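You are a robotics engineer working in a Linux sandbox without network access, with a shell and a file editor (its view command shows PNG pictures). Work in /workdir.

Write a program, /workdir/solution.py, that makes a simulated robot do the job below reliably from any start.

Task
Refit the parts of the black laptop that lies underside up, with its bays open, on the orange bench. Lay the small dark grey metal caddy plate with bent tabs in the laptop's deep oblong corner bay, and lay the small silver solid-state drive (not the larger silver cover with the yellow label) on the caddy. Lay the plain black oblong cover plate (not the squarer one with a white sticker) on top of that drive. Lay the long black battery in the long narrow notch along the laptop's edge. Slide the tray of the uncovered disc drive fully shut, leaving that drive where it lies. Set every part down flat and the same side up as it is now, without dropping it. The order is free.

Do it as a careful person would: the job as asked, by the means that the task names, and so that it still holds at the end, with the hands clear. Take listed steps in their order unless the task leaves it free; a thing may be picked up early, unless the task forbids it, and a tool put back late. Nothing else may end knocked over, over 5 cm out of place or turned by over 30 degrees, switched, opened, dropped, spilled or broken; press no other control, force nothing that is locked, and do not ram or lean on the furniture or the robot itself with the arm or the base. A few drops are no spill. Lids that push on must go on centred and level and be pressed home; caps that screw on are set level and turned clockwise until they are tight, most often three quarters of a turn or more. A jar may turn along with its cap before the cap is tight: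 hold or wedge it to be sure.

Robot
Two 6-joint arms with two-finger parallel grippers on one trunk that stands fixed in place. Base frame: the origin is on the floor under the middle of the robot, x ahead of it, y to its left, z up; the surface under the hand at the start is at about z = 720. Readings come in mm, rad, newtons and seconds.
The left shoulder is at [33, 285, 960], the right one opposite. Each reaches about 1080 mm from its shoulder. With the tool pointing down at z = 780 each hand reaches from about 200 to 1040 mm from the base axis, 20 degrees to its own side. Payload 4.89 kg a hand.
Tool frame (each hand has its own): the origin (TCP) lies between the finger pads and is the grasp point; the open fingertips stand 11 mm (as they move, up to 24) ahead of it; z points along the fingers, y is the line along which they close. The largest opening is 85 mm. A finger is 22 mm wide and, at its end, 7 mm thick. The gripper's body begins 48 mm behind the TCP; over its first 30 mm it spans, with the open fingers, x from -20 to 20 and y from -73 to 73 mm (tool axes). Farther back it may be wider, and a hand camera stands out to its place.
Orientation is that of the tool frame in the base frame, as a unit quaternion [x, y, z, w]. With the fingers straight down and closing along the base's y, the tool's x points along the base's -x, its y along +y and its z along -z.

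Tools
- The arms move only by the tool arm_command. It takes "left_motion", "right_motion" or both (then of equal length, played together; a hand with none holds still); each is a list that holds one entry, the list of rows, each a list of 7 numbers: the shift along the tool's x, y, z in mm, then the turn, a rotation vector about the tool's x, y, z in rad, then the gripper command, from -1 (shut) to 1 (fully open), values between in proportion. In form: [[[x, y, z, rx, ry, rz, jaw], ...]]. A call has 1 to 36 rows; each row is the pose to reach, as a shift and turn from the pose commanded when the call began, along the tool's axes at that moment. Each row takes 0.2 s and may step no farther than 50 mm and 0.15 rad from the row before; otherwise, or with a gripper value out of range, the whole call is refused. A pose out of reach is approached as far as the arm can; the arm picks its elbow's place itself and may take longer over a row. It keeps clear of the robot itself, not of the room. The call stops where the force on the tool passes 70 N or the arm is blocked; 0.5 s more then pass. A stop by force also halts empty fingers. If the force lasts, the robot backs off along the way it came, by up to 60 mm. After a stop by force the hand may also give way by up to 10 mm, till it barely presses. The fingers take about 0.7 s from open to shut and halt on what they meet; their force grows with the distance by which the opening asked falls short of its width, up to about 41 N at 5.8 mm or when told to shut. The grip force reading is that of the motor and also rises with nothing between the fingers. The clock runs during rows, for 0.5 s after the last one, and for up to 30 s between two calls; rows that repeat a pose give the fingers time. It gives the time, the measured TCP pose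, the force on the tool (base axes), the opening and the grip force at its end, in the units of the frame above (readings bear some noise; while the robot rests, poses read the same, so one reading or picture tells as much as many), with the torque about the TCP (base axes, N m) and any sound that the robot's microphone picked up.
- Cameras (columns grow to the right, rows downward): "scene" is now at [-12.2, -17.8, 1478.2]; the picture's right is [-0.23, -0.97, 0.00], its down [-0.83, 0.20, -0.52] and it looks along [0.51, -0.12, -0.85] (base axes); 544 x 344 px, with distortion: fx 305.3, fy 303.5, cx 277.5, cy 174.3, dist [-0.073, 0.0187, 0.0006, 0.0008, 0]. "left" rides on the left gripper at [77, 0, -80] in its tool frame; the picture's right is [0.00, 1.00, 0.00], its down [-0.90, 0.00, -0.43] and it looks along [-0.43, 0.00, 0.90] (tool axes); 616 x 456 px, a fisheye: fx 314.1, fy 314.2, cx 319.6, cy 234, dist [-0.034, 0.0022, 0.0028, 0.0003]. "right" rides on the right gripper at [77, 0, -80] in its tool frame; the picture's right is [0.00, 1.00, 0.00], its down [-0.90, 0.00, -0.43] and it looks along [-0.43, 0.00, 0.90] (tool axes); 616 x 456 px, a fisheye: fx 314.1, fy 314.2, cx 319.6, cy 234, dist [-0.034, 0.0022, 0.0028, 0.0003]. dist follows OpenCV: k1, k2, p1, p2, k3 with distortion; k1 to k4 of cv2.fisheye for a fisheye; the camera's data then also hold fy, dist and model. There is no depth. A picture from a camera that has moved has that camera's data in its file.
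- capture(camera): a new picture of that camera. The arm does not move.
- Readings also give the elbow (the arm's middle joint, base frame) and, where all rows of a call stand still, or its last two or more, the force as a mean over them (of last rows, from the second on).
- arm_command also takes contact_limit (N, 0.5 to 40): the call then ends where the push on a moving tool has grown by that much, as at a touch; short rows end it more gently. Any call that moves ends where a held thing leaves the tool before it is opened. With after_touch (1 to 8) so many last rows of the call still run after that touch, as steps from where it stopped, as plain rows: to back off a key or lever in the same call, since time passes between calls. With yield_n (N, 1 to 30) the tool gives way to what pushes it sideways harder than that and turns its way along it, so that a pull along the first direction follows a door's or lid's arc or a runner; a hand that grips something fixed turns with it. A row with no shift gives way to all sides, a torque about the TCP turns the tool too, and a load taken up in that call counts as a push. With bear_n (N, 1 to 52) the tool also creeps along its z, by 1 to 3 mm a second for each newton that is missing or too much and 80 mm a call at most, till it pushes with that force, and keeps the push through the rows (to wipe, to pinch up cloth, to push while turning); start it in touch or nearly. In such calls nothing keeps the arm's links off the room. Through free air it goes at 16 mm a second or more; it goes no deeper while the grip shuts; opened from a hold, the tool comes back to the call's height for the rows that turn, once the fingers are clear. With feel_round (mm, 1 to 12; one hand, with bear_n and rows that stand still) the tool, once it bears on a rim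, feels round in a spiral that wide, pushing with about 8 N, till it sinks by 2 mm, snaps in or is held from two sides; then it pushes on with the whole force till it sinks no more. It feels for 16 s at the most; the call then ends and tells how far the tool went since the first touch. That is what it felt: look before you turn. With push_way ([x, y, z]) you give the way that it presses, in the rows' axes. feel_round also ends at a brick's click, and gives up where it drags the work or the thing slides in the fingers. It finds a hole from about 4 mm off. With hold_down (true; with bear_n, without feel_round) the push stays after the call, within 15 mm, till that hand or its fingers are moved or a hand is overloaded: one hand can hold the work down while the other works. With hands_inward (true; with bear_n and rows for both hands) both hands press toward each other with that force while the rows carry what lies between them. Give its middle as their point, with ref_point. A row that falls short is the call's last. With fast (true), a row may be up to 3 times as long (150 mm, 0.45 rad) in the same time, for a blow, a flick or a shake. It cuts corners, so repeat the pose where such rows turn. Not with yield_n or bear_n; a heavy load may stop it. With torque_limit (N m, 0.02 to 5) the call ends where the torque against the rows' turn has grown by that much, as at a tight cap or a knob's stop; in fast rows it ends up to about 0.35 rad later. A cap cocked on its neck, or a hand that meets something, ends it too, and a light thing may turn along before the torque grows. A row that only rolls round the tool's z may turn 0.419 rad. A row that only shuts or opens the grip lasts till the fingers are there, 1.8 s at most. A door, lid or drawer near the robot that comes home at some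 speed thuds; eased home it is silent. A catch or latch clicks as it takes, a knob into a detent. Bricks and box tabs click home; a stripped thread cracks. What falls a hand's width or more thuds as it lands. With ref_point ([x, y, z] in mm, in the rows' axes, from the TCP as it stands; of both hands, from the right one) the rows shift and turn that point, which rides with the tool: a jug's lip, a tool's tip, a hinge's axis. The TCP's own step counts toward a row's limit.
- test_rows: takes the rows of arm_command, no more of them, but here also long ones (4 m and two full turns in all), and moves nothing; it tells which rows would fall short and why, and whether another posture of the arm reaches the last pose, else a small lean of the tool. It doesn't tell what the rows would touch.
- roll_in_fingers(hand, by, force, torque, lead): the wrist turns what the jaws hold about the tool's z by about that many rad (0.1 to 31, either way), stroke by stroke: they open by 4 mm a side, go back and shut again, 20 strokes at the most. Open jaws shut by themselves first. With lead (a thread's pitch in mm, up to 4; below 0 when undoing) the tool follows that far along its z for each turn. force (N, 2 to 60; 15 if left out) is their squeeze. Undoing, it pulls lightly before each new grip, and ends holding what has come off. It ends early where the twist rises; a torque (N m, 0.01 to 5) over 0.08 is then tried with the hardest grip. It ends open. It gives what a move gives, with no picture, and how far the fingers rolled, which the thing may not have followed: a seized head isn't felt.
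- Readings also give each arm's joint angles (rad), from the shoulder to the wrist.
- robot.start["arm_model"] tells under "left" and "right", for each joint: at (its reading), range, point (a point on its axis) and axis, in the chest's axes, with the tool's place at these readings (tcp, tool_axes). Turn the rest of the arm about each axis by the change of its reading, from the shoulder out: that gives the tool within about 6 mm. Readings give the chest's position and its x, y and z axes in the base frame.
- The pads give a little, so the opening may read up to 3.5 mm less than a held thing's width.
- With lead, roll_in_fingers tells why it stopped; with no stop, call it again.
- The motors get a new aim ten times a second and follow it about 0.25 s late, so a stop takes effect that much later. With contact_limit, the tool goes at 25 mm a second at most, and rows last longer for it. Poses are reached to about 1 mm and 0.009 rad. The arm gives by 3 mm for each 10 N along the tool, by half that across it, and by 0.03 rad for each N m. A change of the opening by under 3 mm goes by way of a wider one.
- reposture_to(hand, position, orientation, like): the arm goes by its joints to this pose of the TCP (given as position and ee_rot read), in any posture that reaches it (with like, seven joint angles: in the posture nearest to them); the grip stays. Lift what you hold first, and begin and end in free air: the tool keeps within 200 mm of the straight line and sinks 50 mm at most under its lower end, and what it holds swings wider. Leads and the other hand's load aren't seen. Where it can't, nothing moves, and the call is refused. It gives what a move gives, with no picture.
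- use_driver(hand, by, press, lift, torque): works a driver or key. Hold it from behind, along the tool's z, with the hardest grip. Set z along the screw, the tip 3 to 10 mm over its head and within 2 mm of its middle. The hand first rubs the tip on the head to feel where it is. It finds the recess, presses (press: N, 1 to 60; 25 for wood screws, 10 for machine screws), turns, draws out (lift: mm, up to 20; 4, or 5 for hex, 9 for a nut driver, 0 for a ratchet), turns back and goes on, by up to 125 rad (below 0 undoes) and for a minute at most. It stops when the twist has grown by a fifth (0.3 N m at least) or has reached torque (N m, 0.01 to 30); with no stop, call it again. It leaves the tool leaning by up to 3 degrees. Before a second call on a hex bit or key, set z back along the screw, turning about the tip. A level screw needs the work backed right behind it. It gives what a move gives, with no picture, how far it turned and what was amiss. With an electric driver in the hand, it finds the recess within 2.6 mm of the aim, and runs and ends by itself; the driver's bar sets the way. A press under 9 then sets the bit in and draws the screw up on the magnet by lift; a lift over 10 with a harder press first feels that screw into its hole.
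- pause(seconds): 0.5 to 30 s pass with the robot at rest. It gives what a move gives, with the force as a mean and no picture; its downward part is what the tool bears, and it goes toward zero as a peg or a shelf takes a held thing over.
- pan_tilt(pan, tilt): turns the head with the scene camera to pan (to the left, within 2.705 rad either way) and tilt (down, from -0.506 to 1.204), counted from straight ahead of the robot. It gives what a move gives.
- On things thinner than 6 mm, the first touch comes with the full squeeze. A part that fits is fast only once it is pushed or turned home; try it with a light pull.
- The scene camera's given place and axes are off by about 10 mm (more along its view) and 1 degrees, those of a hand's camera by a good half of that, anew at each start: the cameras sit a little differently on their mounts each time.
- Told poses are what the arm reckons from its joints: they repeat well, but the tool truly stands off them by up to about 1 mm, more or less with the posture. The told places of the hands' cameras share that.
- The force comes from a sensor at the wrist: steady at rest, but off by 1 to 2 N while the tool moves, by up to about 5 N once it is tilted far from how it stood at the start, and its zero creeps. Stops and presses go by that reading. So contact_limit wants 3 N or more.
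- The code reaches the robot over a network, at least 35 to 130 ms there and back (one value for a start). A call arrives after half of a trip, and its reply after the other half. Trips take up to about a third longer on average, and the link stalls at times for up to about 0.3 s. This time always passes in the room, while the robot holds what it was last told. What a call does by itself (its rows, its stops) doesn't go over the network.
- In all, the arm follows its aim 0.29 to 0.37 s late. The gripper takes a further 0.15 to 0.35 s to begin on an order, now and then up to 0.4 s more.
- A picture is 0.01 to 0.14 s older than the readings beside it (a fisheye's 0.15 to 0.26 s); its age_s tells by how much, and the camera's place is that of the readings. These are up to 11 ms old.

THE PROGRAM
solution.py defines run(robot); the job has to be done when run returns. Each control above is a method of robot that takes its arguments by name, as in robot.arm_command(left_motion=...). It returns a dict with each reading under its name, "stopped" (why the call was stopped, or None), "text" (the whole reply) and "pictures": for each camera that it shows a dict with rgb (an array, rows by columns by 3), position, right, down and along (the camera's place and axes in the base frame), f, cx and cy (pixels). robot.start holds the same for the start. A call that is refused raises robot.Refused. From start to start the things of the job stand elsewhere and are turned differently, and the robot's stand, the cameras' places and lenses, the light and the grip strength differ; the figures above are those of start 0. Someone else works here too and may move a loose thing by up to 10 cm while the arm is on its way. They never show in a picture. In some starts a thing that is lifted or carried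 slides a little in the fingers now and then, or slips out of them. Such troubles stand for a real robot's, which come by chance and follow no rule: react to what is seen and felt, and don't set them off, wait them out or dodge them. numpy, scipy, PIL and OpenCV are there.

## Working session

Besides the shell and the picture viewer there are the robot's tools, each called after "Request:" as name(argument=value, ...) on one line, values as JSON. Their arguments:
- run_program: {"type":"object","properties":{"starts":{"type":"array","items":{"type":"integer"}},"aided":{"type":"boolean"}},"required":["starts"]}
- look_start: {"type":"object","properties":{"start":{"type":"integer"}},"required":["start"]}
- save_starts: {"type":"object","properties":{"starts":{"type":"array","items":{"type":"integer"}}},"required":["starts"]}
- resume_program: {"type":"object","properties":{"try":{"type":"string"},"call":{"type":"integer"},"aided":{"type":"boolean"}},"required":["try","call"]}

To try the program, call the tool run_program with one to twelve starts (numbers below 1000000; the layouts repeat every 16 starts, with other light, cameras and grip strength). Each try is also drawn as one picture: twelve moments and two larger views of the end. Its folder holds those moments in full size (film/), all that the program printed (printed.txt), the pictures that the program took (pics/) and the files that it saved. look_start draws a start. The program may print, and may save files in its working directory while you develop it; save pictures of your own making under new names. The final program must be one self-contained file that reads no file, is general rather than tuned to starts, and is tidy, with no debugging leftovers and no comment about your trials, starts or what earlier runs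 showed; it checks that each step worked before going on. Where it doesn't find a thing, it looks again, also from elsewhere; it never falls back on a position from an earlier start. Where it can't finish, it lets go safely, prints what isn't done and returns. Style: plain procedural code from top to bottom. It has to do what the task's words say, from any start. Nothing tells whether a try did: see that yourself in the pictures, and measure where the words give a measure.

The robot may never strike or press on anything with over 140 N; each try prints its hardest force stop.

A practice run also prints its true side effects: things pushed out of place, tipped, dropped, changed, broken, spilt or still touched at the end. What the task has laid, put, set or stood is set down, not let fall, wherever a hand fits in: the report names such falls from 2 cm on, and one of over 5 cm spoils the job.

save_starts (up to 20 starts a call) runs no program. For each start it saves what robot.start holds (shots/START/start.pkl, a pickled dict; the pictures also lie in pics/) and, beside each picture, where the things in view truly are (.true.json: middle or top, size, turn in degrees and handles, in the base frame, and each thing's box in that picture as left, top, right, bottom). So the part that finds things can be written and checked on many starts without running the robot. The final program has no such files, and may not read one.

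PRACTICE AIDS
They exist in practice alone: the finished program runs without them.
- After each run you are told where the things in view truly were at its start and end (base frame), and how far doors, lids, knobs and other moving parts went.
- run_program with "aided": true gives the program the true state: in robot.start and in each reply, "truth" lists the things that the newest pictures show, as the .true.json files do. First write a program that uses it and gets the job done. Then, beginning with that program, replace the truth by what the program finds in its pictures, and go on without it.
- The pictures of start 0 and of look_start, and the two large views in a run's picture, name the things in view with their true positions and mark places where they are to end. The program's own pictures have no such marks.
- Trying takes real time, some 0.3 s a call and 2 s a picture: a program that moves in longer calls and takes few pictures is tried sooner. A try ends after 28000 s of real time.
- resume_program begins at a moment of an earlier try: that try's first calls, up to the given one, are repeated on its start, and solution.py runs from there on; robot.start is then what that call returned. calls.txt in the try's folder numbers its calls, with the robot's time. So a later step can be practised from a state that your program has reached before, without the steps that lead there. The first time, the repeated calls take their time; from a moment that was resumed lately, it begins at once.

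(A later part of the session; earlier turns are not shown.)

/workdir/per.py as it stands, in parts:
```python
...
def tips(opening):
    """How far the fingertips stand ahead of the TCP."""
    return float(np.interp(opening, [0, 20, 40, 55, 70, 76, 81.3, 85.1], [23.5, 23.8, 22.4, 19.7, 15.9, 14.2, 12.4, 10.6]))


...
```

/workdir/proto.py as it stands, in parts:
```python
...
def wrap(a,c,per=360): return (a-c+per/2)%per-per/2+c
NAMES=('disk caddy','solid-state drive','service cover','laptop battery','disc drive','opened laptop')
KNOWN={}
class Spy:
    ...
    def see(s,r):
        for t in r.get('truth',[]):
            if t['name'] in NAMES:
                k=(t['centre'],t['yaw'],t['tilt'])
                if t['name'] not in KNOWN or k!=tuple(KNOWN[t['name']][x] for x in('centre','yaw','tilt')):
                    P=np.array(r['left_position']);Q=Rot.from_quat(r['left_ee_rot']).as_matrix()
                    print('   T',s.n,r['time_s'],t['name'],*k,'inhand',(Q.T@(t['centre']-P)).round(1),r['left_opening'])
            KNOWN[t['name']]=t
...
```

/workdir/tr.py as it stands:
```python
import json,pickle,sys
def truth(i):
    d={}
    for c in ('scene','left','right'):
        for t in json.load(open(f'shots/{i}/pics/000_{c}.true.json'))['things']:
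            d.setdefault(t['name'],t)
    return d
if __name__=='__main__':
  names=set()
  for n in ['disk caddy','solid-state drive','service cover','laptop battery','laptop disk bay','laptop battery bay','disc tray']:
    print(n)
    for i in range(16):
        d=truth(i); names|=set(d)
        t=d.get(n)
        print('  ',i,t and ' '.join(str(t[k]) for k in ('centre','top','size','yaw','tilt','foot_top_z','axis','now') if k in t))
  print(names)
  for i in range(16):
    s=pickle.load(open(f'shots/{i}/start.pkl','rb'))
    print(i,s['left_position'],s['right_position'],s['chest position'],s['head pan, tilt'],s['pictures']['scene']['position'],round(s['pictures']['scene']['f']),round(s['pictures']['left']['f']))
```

```bash
cd /workdir; python3 - <<'EOF'
from tr import truth
print([truth(i)['laptop disk bay']['top'][:2] for i in range(16)])
EOF
cat > main.py <<'EOF'
"""Refit a laptop's battery, caddy, solid-state drive and cover plate, and shut its disc tray.

Things are found by fitting edge models to pictures from the left hand's camera, whose mount is
first calibrated on the laptop. Heights are felt by touch. The left hand moves the parts and pushes
the tray while the right hand steadies the disc drive.

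Lengths are in mm and angles in degrees. A pose is a 4 x 4 matrix, in the base frame unless said
otherwise. A thing's own frame has x along its length and z up, with z = 0 at its top.
"""
import math

import cv2
import numpy as np
from scipy.spatial.transform import Rotation

GAMMA = 2.2          # of the cameras
WIDE = 85.0          # the gripper's largest opening
SURE = 0.68          # agreement from which a model counts as found
PARK = (700, -400, 1120)
SURVEY = [(400, 170), (400, -170), (650, -200), (720, 60), (900, 40), (650, 300)]

MOUNT = np.zeros(6)  # correction of the left camera's place (mm) and axes (rad), in its own axes
STATE = {}           # the robot, its last readings and what is known of the bench


class Trouble(Exception):
    """A step didn't work; it may be tried again."""


# ---------------------------------------------------------------- poses

def shift(x=0.0, y=0.0, z=0.0):
    pose = np.eye(4)
    pose[:3, 3] = x, y, z
    return pose


def turn(axis, degrees):
    pose = np.eye(4)
    pose[:3, :3] = Rotation.from_euler(axis, degrees, degrees=True).as_matrix()
    return pose


def nudge(six):
    """The pose made of a shift and a rotation vector (rad)."""
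    pose = shift(*six[:3])
    pose[:3, :3] = Rotation.from_rotvec(six[3:6]).as_matrix()
    return pose


def between(a, b):
    """The shift and rotation vector (rad) that lead from pose a to pose b, in the axes of a."""
    step = np.linalg.inv(a) @ b
    return np.r_[step[:3, 3], Rotation.from_matrix(step[:3, :3]).as_rotvec()]


def apply(pose, points):
    return np.asarray(points, float) @ pose[:3, :3].T + pose[:3, 3]


def heading(pose):
    return math.degrees(math.atan2(pose[1, 0], pose[0, 0]))


def tilt(pose):
    return math.degrees(math.acos(min(1.0, pose[2, 2])))


def levelled(pose):
    return shift(*pose[:3, 3]) @ turn("z", heading(pose))


def at_height(pose, z):
    return shift(z=z - pose[2, 3]) @ pose


def wrap(angle, middle=0.0, period=360.0):
    return (angle - middle + period / 2) % period + middle - period / 2


def pointing_down(position, yaw, lean=0.0):
    """A tool pose with the fingers down, their tips leaning toward the direction yaw."""
    return shift(*position) @ turn("z", yaw) @ turn("y", 180 - lean)


def tips(opening):
    """How far the fingertips stand ahead of the TCP."""
    return np.interp(opening, [0, 20, 40, 55, 70, 76, 81.3, 85.1], [23.5, 23.8, 22.4, 19.7, 15.9, 14.2, 12.4, 10.6])


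# ---------------------------------------------------------------- what the things look like

def chain(corners, z, wall=0.0, sign=0):
    """Edges from corner to corner at height z, with the inside on their left and a wall of that
    depth under them. sign is 1 if the inside is the brighter side, -1 if the darker, 0 if either."""
    return [(np.r_[a, z], np.r_[b, z], wall, sign) for a, b in zip(corners, corners[1:])]


def patch(x0, x1, y0, y1, z, wall=0.0, sign=0):
    return chain([(x0, y0), (x1, y0), (x1, y1), (x0, y1), (x0, y0)], z, wall, sign)


def model(name, box, tone, edges, **handling):
    """A thing whose body fills box = (x0, x1, y0, y1, z0, z1), with samples along its edges."""
    rows = []
    for a, b, wall, sign in edges:
        length = np.linalg.norm(b - a) - 2
        along = (b - a) / (length + 2)
        count = max(1, round(length / 4))
        rows += [[*(a + along * (1 + (k + 0.5) * length / count)), *along, length / count, wall, sign] for k in range(count)]
    rows = np.array(rows)
    return dict(handling, name=name, box=box, tone=tone, point=rows[:, :3], along=rows[:, 3:6],
                out=np.cross(rows[:, 3:6], [0, 0, 1]), length=rows[:, 6], wall=rows[:, 7], sign=rows[:, 8])


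def corners_of(box):
    return np.array([[x, y, z] for x in box[:2] for y in box[2:4] for z in box[4:]], float)


# The laptop's origin is over the middle of the corner bay; the battery notch is on its -y side.
LAPTOP = model("laptop", (-66.5, 267, -179.6, 48.2, -32, 0), "grey", [
    *chain([(266, 48.2), (-66.5, 48.2), (-66.5, -88)], -0.3, 29),                       # outline
    *chain([(224, -179.4), (267, -179.4), (267, -108)], -0.5, 28),
    *chain([(-62, -179.3), (10, -179.3)], -0.5, 26),
    *chain([(30, -179.9), (205, -179.9)], -17.3),                                       # notch
    *chain([(221, -129.5), (16, -129.5)], 0.5, sign=-1),
    *chain([(-57.3, 39), (-57.3, -39)], 0, sign=-1),                                    # rims of the bays
    *chain([(56.6, -41), (56.6, -106)], 0.5, sign=-1),
    *[edge for x in (-27.2, 2.8, 32.8)                                                  # pads in the bay
      for edge in chain([(x, 38), (x, 26.5), (x + 11.7, 26.5), (x + 11.7, 38)], -11.7, sign=1)],
    *patch(-49.2, -42.5, 18.6, 30.2, -8.6, sign=1), *patch(-55.2, -45.5, -5.5, 6.2, -3.5, sign=1),
    *patch(76.9, 81.7, 3.4, 19.2, -2.5, sign=1), *patch(87, 102.4, -30.4, -24, -2.8, sign=1),   # connectors
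    *patch(58.9, 65.6, -32.5, -22.8, -3.5, sign=1),
    *patch(83.1, 93.4, -96.2, -44.3, -3.8, sign=1), *chain([(101.3, -37), (101.3, -98)], -4.8, sign=1),   # memory
    *patch(105.9, 111.7, -105.7, -34.8, -1.6, sign=1)])

# The tray slides along the drive's x, and their frames coincide when it is shut.
DRIVE = model("disc drive", (-64, 64, -64, 64, -11, 0), "grey", [
    *chain([(63, 63.9), (-38.3, 63.9), (-64.2, 39.5), (-64.2, -30.4), (-41.6, -64.8), (63, -64.8)], 0, sign=1),
    *patch(-55.3, -48.1, -22.8, 23.6, -5.3, sign=-1)])
TRAY = model("disc tray", (-39, 68.5, -61, 61, -11, 0), "grey", [
    *chain([(-20.3, 13.8), (-21.9, -8.8), (-5.8, -22.5), (13.8, -18.5), (55.3, 36.6), (31, 55.6), (-20.3, 13.8)], -3.6, sign=1),
    *chain([(-39.1, 56), (-39.1, -58)], -7.7, sign=-1)])

# A part is gripped across its width with the fingertips at depth under its top. Its home is given in
# the laptop's frame, where the fingertips can sink no lower than rim. It may go in turned by any of flips.
BATTERY = model("battery", (-102, 102, -20.4, 27.1, -20, 0), "dark", [
    *chain([(-66, 20.4), (-101.8, 20.4), (-101.8, -20.4), (101.8, -20.4), (101.8, 20.4)], -1, 20),
    *chain([(95, 27.1), (-57, 27.1)], -6.5, 14), *patch(29.9, 80.2, -16.8, -4.7, -1, sign=1)],
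    width=41, depth=5.5, home=(118.5, -159.3, 3), rim=-4, flips=[0])
CADDY = model("caddy", (-47.5, 47.5, -37, 37, -5.5, 0), "dark", [
    *chain([(-47, -37), (47, -37)], 0, 5.5), *chain([(47, 37), (-47, 37)], 0, 5.5), *chain([(47.4, -21), (47.4, 25)], 0),
    *chain([(-47.4, 37), (-47.4, 6)], 0), *chain([(-47.4, -6), (-47.4, -37)], 0), *chain([(-46, -28.3), (45, -28.3)], 0, sign=1),
    *patch(-54.3, -46.3, -5, 5, 0.2), *patch(46.3, 54.3, 26.2, 36.2, 0.2), *patch(46.3, 54.3, -32.2, -22.2, 0.2)],
    width=74, depth=5.5, home=(1, -0.4, -8), rim=0, flips=[0, 180])
SSD = model("solid-state drive", (-50, 50, -35, 35, -7, 0), "silver", [
    *chain([(49.8, 28), (49.8, 35), (-49.8, 35), (-49.8, -35), (49.8, -35), (49.8, -23)], 0, 7),
    *chain([(45.1, -21), (45.1, 26)], 0), *patch(-39.3, 33.8, -24.6, 24.4, 0, sign=1)],
    width=70, depth=7, home=(1.5, -0.4, -1), rim=0, flips=[0, 180])
COVER = model("cover plate", (-72, 72, -38, 38, -3, 0), "dark", patch(-72.2, 72.2, -38.1, 38.1, 0, 2),
              width=76, depth=3, home=(18.5, -0.4, 2), rim=0, flips=[0, 180])


# ---------------------------------------------------------------- measuring in pictures

def make_view(picture, tool_pose, opening):
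    told = shift(*picture["position"])
    u, _, vt = np.linalg.svd(np.array([picture["right"], picture["down"], picture["along"]], float).T)
    told[:3, :3] = u @ vt
    light = cv2.GaussianBlur((picture["rgb"].astype(np.float32) / 255) ** GAMMA, (0, 0), 0.6)
    return dict(picture, told=told, light=light, image=255 * light ** (1 / GAMMA), tool=tool_pose, opening=opening)


def eye(view, mount=MOUNT):
    return view["told"] @ nudge(mount)


def project(view, points, mount=MOUNT):
    """The pixels of points in a hand camera's fisheye picture."""
    q = apply(np.linalg.inv(eye(view, mount)), points)
    radius = np.hypot(q[..., 0], q[..., 1]) + 1e-9
    angle = np.arctan2(radius, q[..., 2])
    scale = angle * np.polyval([*view["dist"][3::-1], 1], np.minimum(angle, 1.5) ** 2) / radius
    return np.stack([view["f"] * q[..., 0] * scale + view["cx"], view["fy"] * q[..., 1] * scale + view["cy"]], -1)


def sample(image, pixels, how=cv2.INTER_LINEAR):
    pixels = pixels.astype(np.float32)
    return cv2.remap(image, pixels[..., 0], pixels[..., 1], how)


def clear_mask(view, hidden_by=()):
    """Where a picture shows the room, and neither the gripper nor the given (thing, pose) pairs."""
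    rows, columns = view["image"].shape[:2]
    mask = np.zeros((rows, columns), np.uint8)
    cv2.circle(mask, (columns // 2, rows // 2), int(0.49 * columns), 1, -1)
    mask[:3], mask[-22:] = 0, 0
    half, tip = view["opening"] / 2, tips(view["opening"])
    solids = [apply(pose, corners_of(thing["box"])) for thing, pose in hidden_by]
    for side in (-1, 1):
        pad = corners_of((-11, 11, side * half, side * (half + 8), tip - 38, tip))
        link = np.r_[corners_of((-14, 18, side * (half + 6), side * (half + 22), tip - 48, tip - 38)),
                     corners_of((-14, 18, side * 12, side * (half / 2 + 52), -80, -65))]
        solids += [apply(view["tool"], pad), apply(view["tool"], link)]
    for solid in solids:
        a, b = np.triu_indices(len(solid))
        hull = cv2.convexHull(project(view, (solid[a] + solid[b]) / 2).astype(np.int32))
        cv2.fillConvexPoly(mask, hull, 0)
        cv2.polylines(mask, [hull], True, 0, 7)
    return mask


def match_edges(view, thing, pose, reach, mask):
    """For each sample of a thing's edges, the best edge in the picture within reach pixels across it."""
    point = thing["point"].copy()
    wall_seen = np.sum((between(pose, eye(view))[:3] - point) * thing["out"], 1) > 0
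    point[:, 2] -= thing["wall"] * wall_seen
    middle, along, out = (project(view, apply(pose, point + step)) for step in (0, thing["along"], thing["out"]))
    along, out = along - middle, out - middle
    across = np.c_[-along[:, 1], along[:, 0]] / np.linalg.norm(along, axis=1)[:, None]
    across *= np.sign(np.sum(across * out, 1))[:, None]
    steps = np.arange(-reach - 1, reach + 1.01, 0.5)
    spots = middle[:, None] + across[:, None] * steps[:, None]
    stroke = (along * thing["length"][:, None])[:, None]
    profile = sum(sample(view["light"], spots + k * stroke, cv2.INTER_CUBIC) for k in (-0.4, -0.2, 0, 0.2, 0.4)) / 5
    slope = profile[:, :-2] - profile[:, 2:]
    sign = thing["sign"][:, None]
    strength = np.where(sign == 0, np.sqrt(np.mean(slope ** 2, 2)), sign * slope.mean(2))
    inner, offsets, rows = strength[:, 1:-1], steps[2:-2], np.arange(len(point))
    peaks = (inner >= strength[:, :-2]) & (inner > strength[:, 2:])
    best = np.argmax(peaks * inner * np.exp(-(offsets / reach) ** 2), 1)
    before, top, after = (strength[rows, best + k] for k in range(3))
    contrast = 255 / GAMMA * top / np.maximum(profile[rows, best + 2].mean(1), 0.004) ** (1 - 1 / GAMMA)
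    visible = sample(mask, middle[:, None], cv2.INTER_NEAREST)[:, 0] > 0
    found = visible & peaks[rows, best] & (contrast > 1.5)
    offset = found * (offsets[best] + 0.25 * (after - before) / np.maximum(2 * top - before - after, 1e-9))
    return dict(view=view, point=point, pixel=middle + across * offset[:, None], across=across, offset=offset,
                visible=visible, weight=found * contrast / (np.abs(contrast) + 6))


def solve(matches, pose, prior, slack, scale):
    """Robust least squares for a pose, drawn toward prior as tightly as the six numbers of slack say.
    With twelve numbers, the last six are the slack of the camera's mount, which is corrected too."""
    def misfit(x):
        mount = x[6:] if len(x) > 6 else MOUNT
        return np.concatenate([np.sum((project(m["view"], apply(prior @ nudge(x), m["point"]), mount) - m["pixel"]) * m["across"], 1)
                               for m in matches])

    unit = np.resize([1, 1, 1, *np.radians([1, 1, 1])], len(slack))
    stiffness = (unit * slack) ** -2
    weight = np.concatenate([m["weight"] for m in matches])
    x = np.r_[between(prior, pose), MOUNT][:len(slack)]
    for soften in (3, 2, 1, 1):
        error = misfit(x)
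        jacobian = np.array([misfit(x + step) - error for step in np.diag(0.01 * unit)]) / (0.01 * unit[:, None])
        weighted = jacobian * weight / (1 + (error / (scale * soften)) ** 2) ** 2
        x -= np.linalg.solve(weighted @ jacobian.T + np.diag(stiffness), weighted @ error + stiffness * x)
    if len(x) > 6:
        MOUNT[:] = x[6:]
    return prior @ nudge(x)


def likeness(colours, tone):
    """From 0 to 1, how well colours suit a thing that is "dark", "silver" or any "grey"."""
    high, low = colours.max(-1), colours.min(-1)
    grey = np.clip((0.45 - (high - low) / (high + 25)) / 0.2, 0, 1)
    return grey * np.clip(dict(grey=1, dark=(190 - low) / 50, silver=(low - 70) / 50)[tone], 0, 1)


def agreement(view, thing, pose, mask):
    """From 0 to 1, how well a picture bears out a thing's colour and its edges on every side."""
    match = match_edges(view, thing, pose, 4, mask)
    good = np.minimum(2 * match["weight"], 1) * np.exp(-(match["offset"] / 0.8) ** 4)
    side = np.round(np.arctan2(thing["out"][:, 1], thing["out"][:, 0]) / (np.pi / 2)).astype(int) % 4
    edges = np.prod((np.bincount(side, good) + 1) / (np.bincount(side, match["visible"]) + 2)) ** 0.25
    x0, x1, y0, y1 = thing["box"][:4]
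    x, y = np.meshgrid(np.linspace(x0 + 8, x1 - 8, 12), np.linspace(y0 + 8, y1 - 8, 8))
    pixels = project(view, apply(pose, np.dstack([x, y, 0 * x])))
    clear = sample(mask, pixels, cv2.INTER_NEAREST)
    colour = np.sum(likeness(sample(view["image"], pixels), thing["tone"]) * clear) / max(clear.sum(), 1)
    return edges * min(1.0, colour / 0.7)


def fit(views, thing, pose, slack, hidden_by=(), reaches=(8, 5, 3, 2)):
    """Fit a thing to the edges in some pictures, starting from pose. Gives its pose and the agreement."""
    masks = [clear_mask(view, hidden_by) for view in views]
    prior = pose
    for reach in reaches:
        matches = [match_edges(view, thing, pose, reach, mask) for view, mask in zip(views, masks)]
        pose = solve(matches, pose, prior, slack, reach / 2.5)
    return pose, min(agreement(view, thing, pose, mask) for view, mask in zip(views, masks))


def best_of(fits):
    return max(fits, key=lambda pair: pair[1])


def candidates(view, thing, centre, radius, yaws, cell):
    """The likeliest level poses of a thing within radius of centre, by matching its edges and its
    colour in the picture as seen from straight above, with pixels of size cell."""
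    half = int(np.linalg.norm(corners_of(thing["box"])[:, :2], axis=1).max() / cell) + 6
    span = np.arange(-int(radius / cell) - half, int(radius / cell) + half + 1) * cell
    x, y = np.meshgrid(span, span)
    pixels = project(view, np.dstack([x, y, 0 * x]) + centre)
    clear = cv2.erode(sample(clear_mask(view), pixels, cv2.INTER_NEAREST), np.ones((3, 3)))
    top = sample(view["image"], pixels)
    gx, gy = (cv2.Sobel(np.sqrt(top + 4), -1, k, 1 - k) for k in (1, 0))
    power = np.sum(gx ** 2 + gy ** 2, 2) + 20
    maps = np.dstack([np.sum(gx ** 2 - gy ** 2, 2) / power, np.sum(2 * gx * gy, 2) / power, likeness(top, thing["tone"]) - 0.5])
    maps = cv2.GaussianBlur((maps * clear[..., None]).astype(np.float32), (0, 0), 0.8)
    x0, x1, y0, y1 = thing["box"][:4]
    grid = np.dstack(np.meshgrid(*[np.arange(-half, half + 1) * cell] * 2))
    best = np.full((len(span) - 2 * half,) * 2, -1.0)
    best_yaw = np.zeros_like(best)
    for yaw in yaws:
        spin = turn("z", yaw)[:2, :2]
        template = np.zeros((2 * half + 1, 2 * half + 1, 3), np.float32)
        column, row = np.round(thing["point"][:, :2] @ spin.T / cell).astype(int).T + half
        double = 2 * (np.arctan2(thing["out"][:, 1], thing["out"][:, 0]) + math.radians(yaw))
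        np.add.at(template, (row, column), np.c_[np.cos(double), np.sin(double), 0 * double] / len(double))
        u, v = np.moveaxis(grid @ spin, 2, 0)
        outside = np.maximum.reduce([x0 - u, u - x1, y0 - v, v - y1])
        body, surround = outside < -2, (outside > 2) & (outside < 10)
        template[..., 2] = body / body.sum() - 0.6 * surround / surround.sum()
        score = cv2.matchTemplate(maps, template, cv2.TM_CCORR)
        best_yaw[score > best] = yaw
        best = np.maximum(best, score)
    poses = []
    for _ in range(4):
        row, column = np.unravel_index(np.argmax(best), best.shape)
        poses.append(shift(span[column + half], span[row + half]) @ shift(*centre) @ turn("z", best_yaw[row, column]))
        cv2.circle(best, (int(column), int(row)), 5, -1.0, -1)
    return poses


def locate(view, thing, centre, radius, yaws=range(0, 360, 4), slack=(5, 5, 5, 4, 4, 3)):
    """Search a picture for a thing within radius of centre. Gives its pose and the agreement."""
    poses = candidates(view, thing, np.array(centre, float), radius, yaws, 1.5 + radius / 200)
    if "home" in thing:     # the parts' outlines look much the same from either end
        poses += [pose @ turn("z", 180) for pose in poses]
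    return best_of(fit([view], thing, pose, slack) for pose in poses)


# ---------------------------------------------------------------- moving

def tool(hand):
    pose = shift(*STATE["reading"][hand + "_position"])
    pose[:3, :3] = Rotation.from_quat(STATE["reading"][hand + "_ee_rot"]).as_matrix()
    return pose


def gap():
    return STATE["reading"]["left_opening"]


def outward(position):
    """The direction in which the left arm stretches to a place; its wrist turns best about this yaw."""
    x, y = np.subtract(position[:2], STATE["arm_base"])
    return math.degrees(math.atan2(y, x))


def wrist_yaw(pose):
    return wrap(math.degrees(math.atan2(-pose[0, 1], pose[1, 1])), outward(pose[:3, 3]) + 10)


def reachable(goal):
    row = [*map(float, between(tool("left"), goal)), 1.0]
    return "short" not in STATE["robot"].test_rows(left_motion=[[row]])["text"]


def drive_to(hand, goal, step, **options):
    """Go straight to goal in rows of step mm at most. Gives why the hand stopped early, or None."""
    start = tool(hand)
    way = between(start, goal)
    count = math.ceil(max(np.linalg.norm(way[:3]) / step, np.linalg.norm(way[3:]) / 0.13, 1))
    legs = math.ceil(count / 32)
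    count = math.ceil(count / legs)
    for leg in range(1, legs + 1):
        rest = between(tool(hand), start @ nudge(way * leg / legs))
        rows = [[*map(float, rest * min(k / count, 1)), STATE["jaw"][hand]] for k in range(1, count + 3)]
        STATE["reading"] = STATE["robot"].arm_command(**{hand + "_motion": [rows]}, **options)
        if STATE["reading"]["stopped"]:
            return STATE["reading"]["stopped"]
    return None


def move(hand, goal, step=42.0, exact=False):
    """Move through free air; a long swing of the wrist goes the way round that its range allows."""
    start = tool(hand)
    swing = wrist_yaw(goal) - wrist_yaw(start)
    stops = [goal, goal] if exact else [goal]
    if hand == "left" and abs(swing) > 150:
        stops.insert(0, shift(*(goal[:3, 3] - start[:3, 3]) / 2) @ turned(start, swing / 2))
    for stop in stops:
        stopped = drive_to(hand, stop, step)
        if stopped:
            raise Trouble(stopped)


def turned(pose, degrees):
    """A pose turned about the vertical through itself."""
    return shift(*pose[:3, 3]) @ turn("z", degrees) @ shift(*-pose[:3, 3]) @ pose


def touch(hand, goal, step=0.8, force=3):
    """Creep toward goal. Tells whether something was met on the way."""
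    return drive_to(hand, goal, step, contact_limit=force) is not None


def set_jaw(hand, opening):
    jaw = float(np.clip(2 * opening / WIDE - 1, -1, 1))
    if jaw != STATE["jaw"][hand]:
        STATE["jaw"][hand] = jaw
        STATE["reading"] = STATE["robot"].arm_command(**{hand + "_motion": [[[0.0] * 6 + [jaw]] * 4]})


def rise(hand, z):
    if tool(hand)[2, 3] < z - 3:
        move(hand, at_height(tool(hand), z), step=25)


def travel(hand, goal, opening):
    """Take an empty hand to goal at a height that clears what lies on the bench."""
    safe = STATE["bench"] + 100
    rise(hand, safe)
    set_jaw(hand, opening)
    move(hand, at_height(goal, max(goal[2, 3], safe)))
    if goal[2, 3] < safe:
        move(hand, goal, step=25)


def feel_top(hand, spot):
    """Set the shut fingertips on a surface near the tool pose spot. Gives the height at which they met it."""
    above = spot @ shift(z=-tips(0))
    travel(hand, shift(z=25) @ above, 0)
    if touch(hand, shift(z=6) @ above, step=2.5) or touch(hand, shift(z=-8) @ above):
        return (tool(hand) @ shift(z=tips(0)))[2, 3]
    raise Trouble("the fingers met nothing")


def snap():
    return make_view(STATE["robot"].capture(camera="left")["pictures"]["left"], tool("left"), gap())


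def look(target, distance, yaw, lean=0.0):
    """A picture of target from that distance; the hand leans further where the arm is too short."""
    for more in (0, 12, 24, 36):
        goal = pointing_down((0, 0, 0), yaw, min(lean + more, 25))
        camera = goal @ STATE["camera"]
        goal[:3, 3] = target - camera[:3, 3] - distance * camera[:3, 2]
        if reachable(goal):
            break
    travel("left", goal, WIDE)
    return snap()


# ---------------------------------------------------------------- finding things

def sightings(thing, heights):
    """Places where a thing may be, with the picture: first as last seen, then from new rounds over the bench."""
    for lap in range(3):
        if lap:
            STATE["survey"] = []
        found = []
        for x, y in SURVEY:
            if lap:
                spot = np.array([x + 30 * (lap - 1), y, STATE["bench"]])
                STATE["survey"].append((spot, look(spot, 460 - 80 * lap, 25 - 30 * lap, -15)))
            found += [(*locate(view, thing, spot + [0, 0, z], 240), view) for spot, view in STATE["survey"][-1:] for z in heights]
        yield from found


def find_laptop():
    pass
EOF
```

```text
[[640.0, -74.0], [590.0, -124.0], [640.0, -74.0], [640.0, -124.0], [590.0, -74.0], [640.0, -74.0], [640.0, -74.0], [590.0, -74.0], [640.0, -74.0], [640.0, -74.0], [640.0, -74.0], [640.0, -124.0], [690.0, -24.0], [690.0, -24.0], [640.0, -74.0], [640.0, -74.0]]
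```

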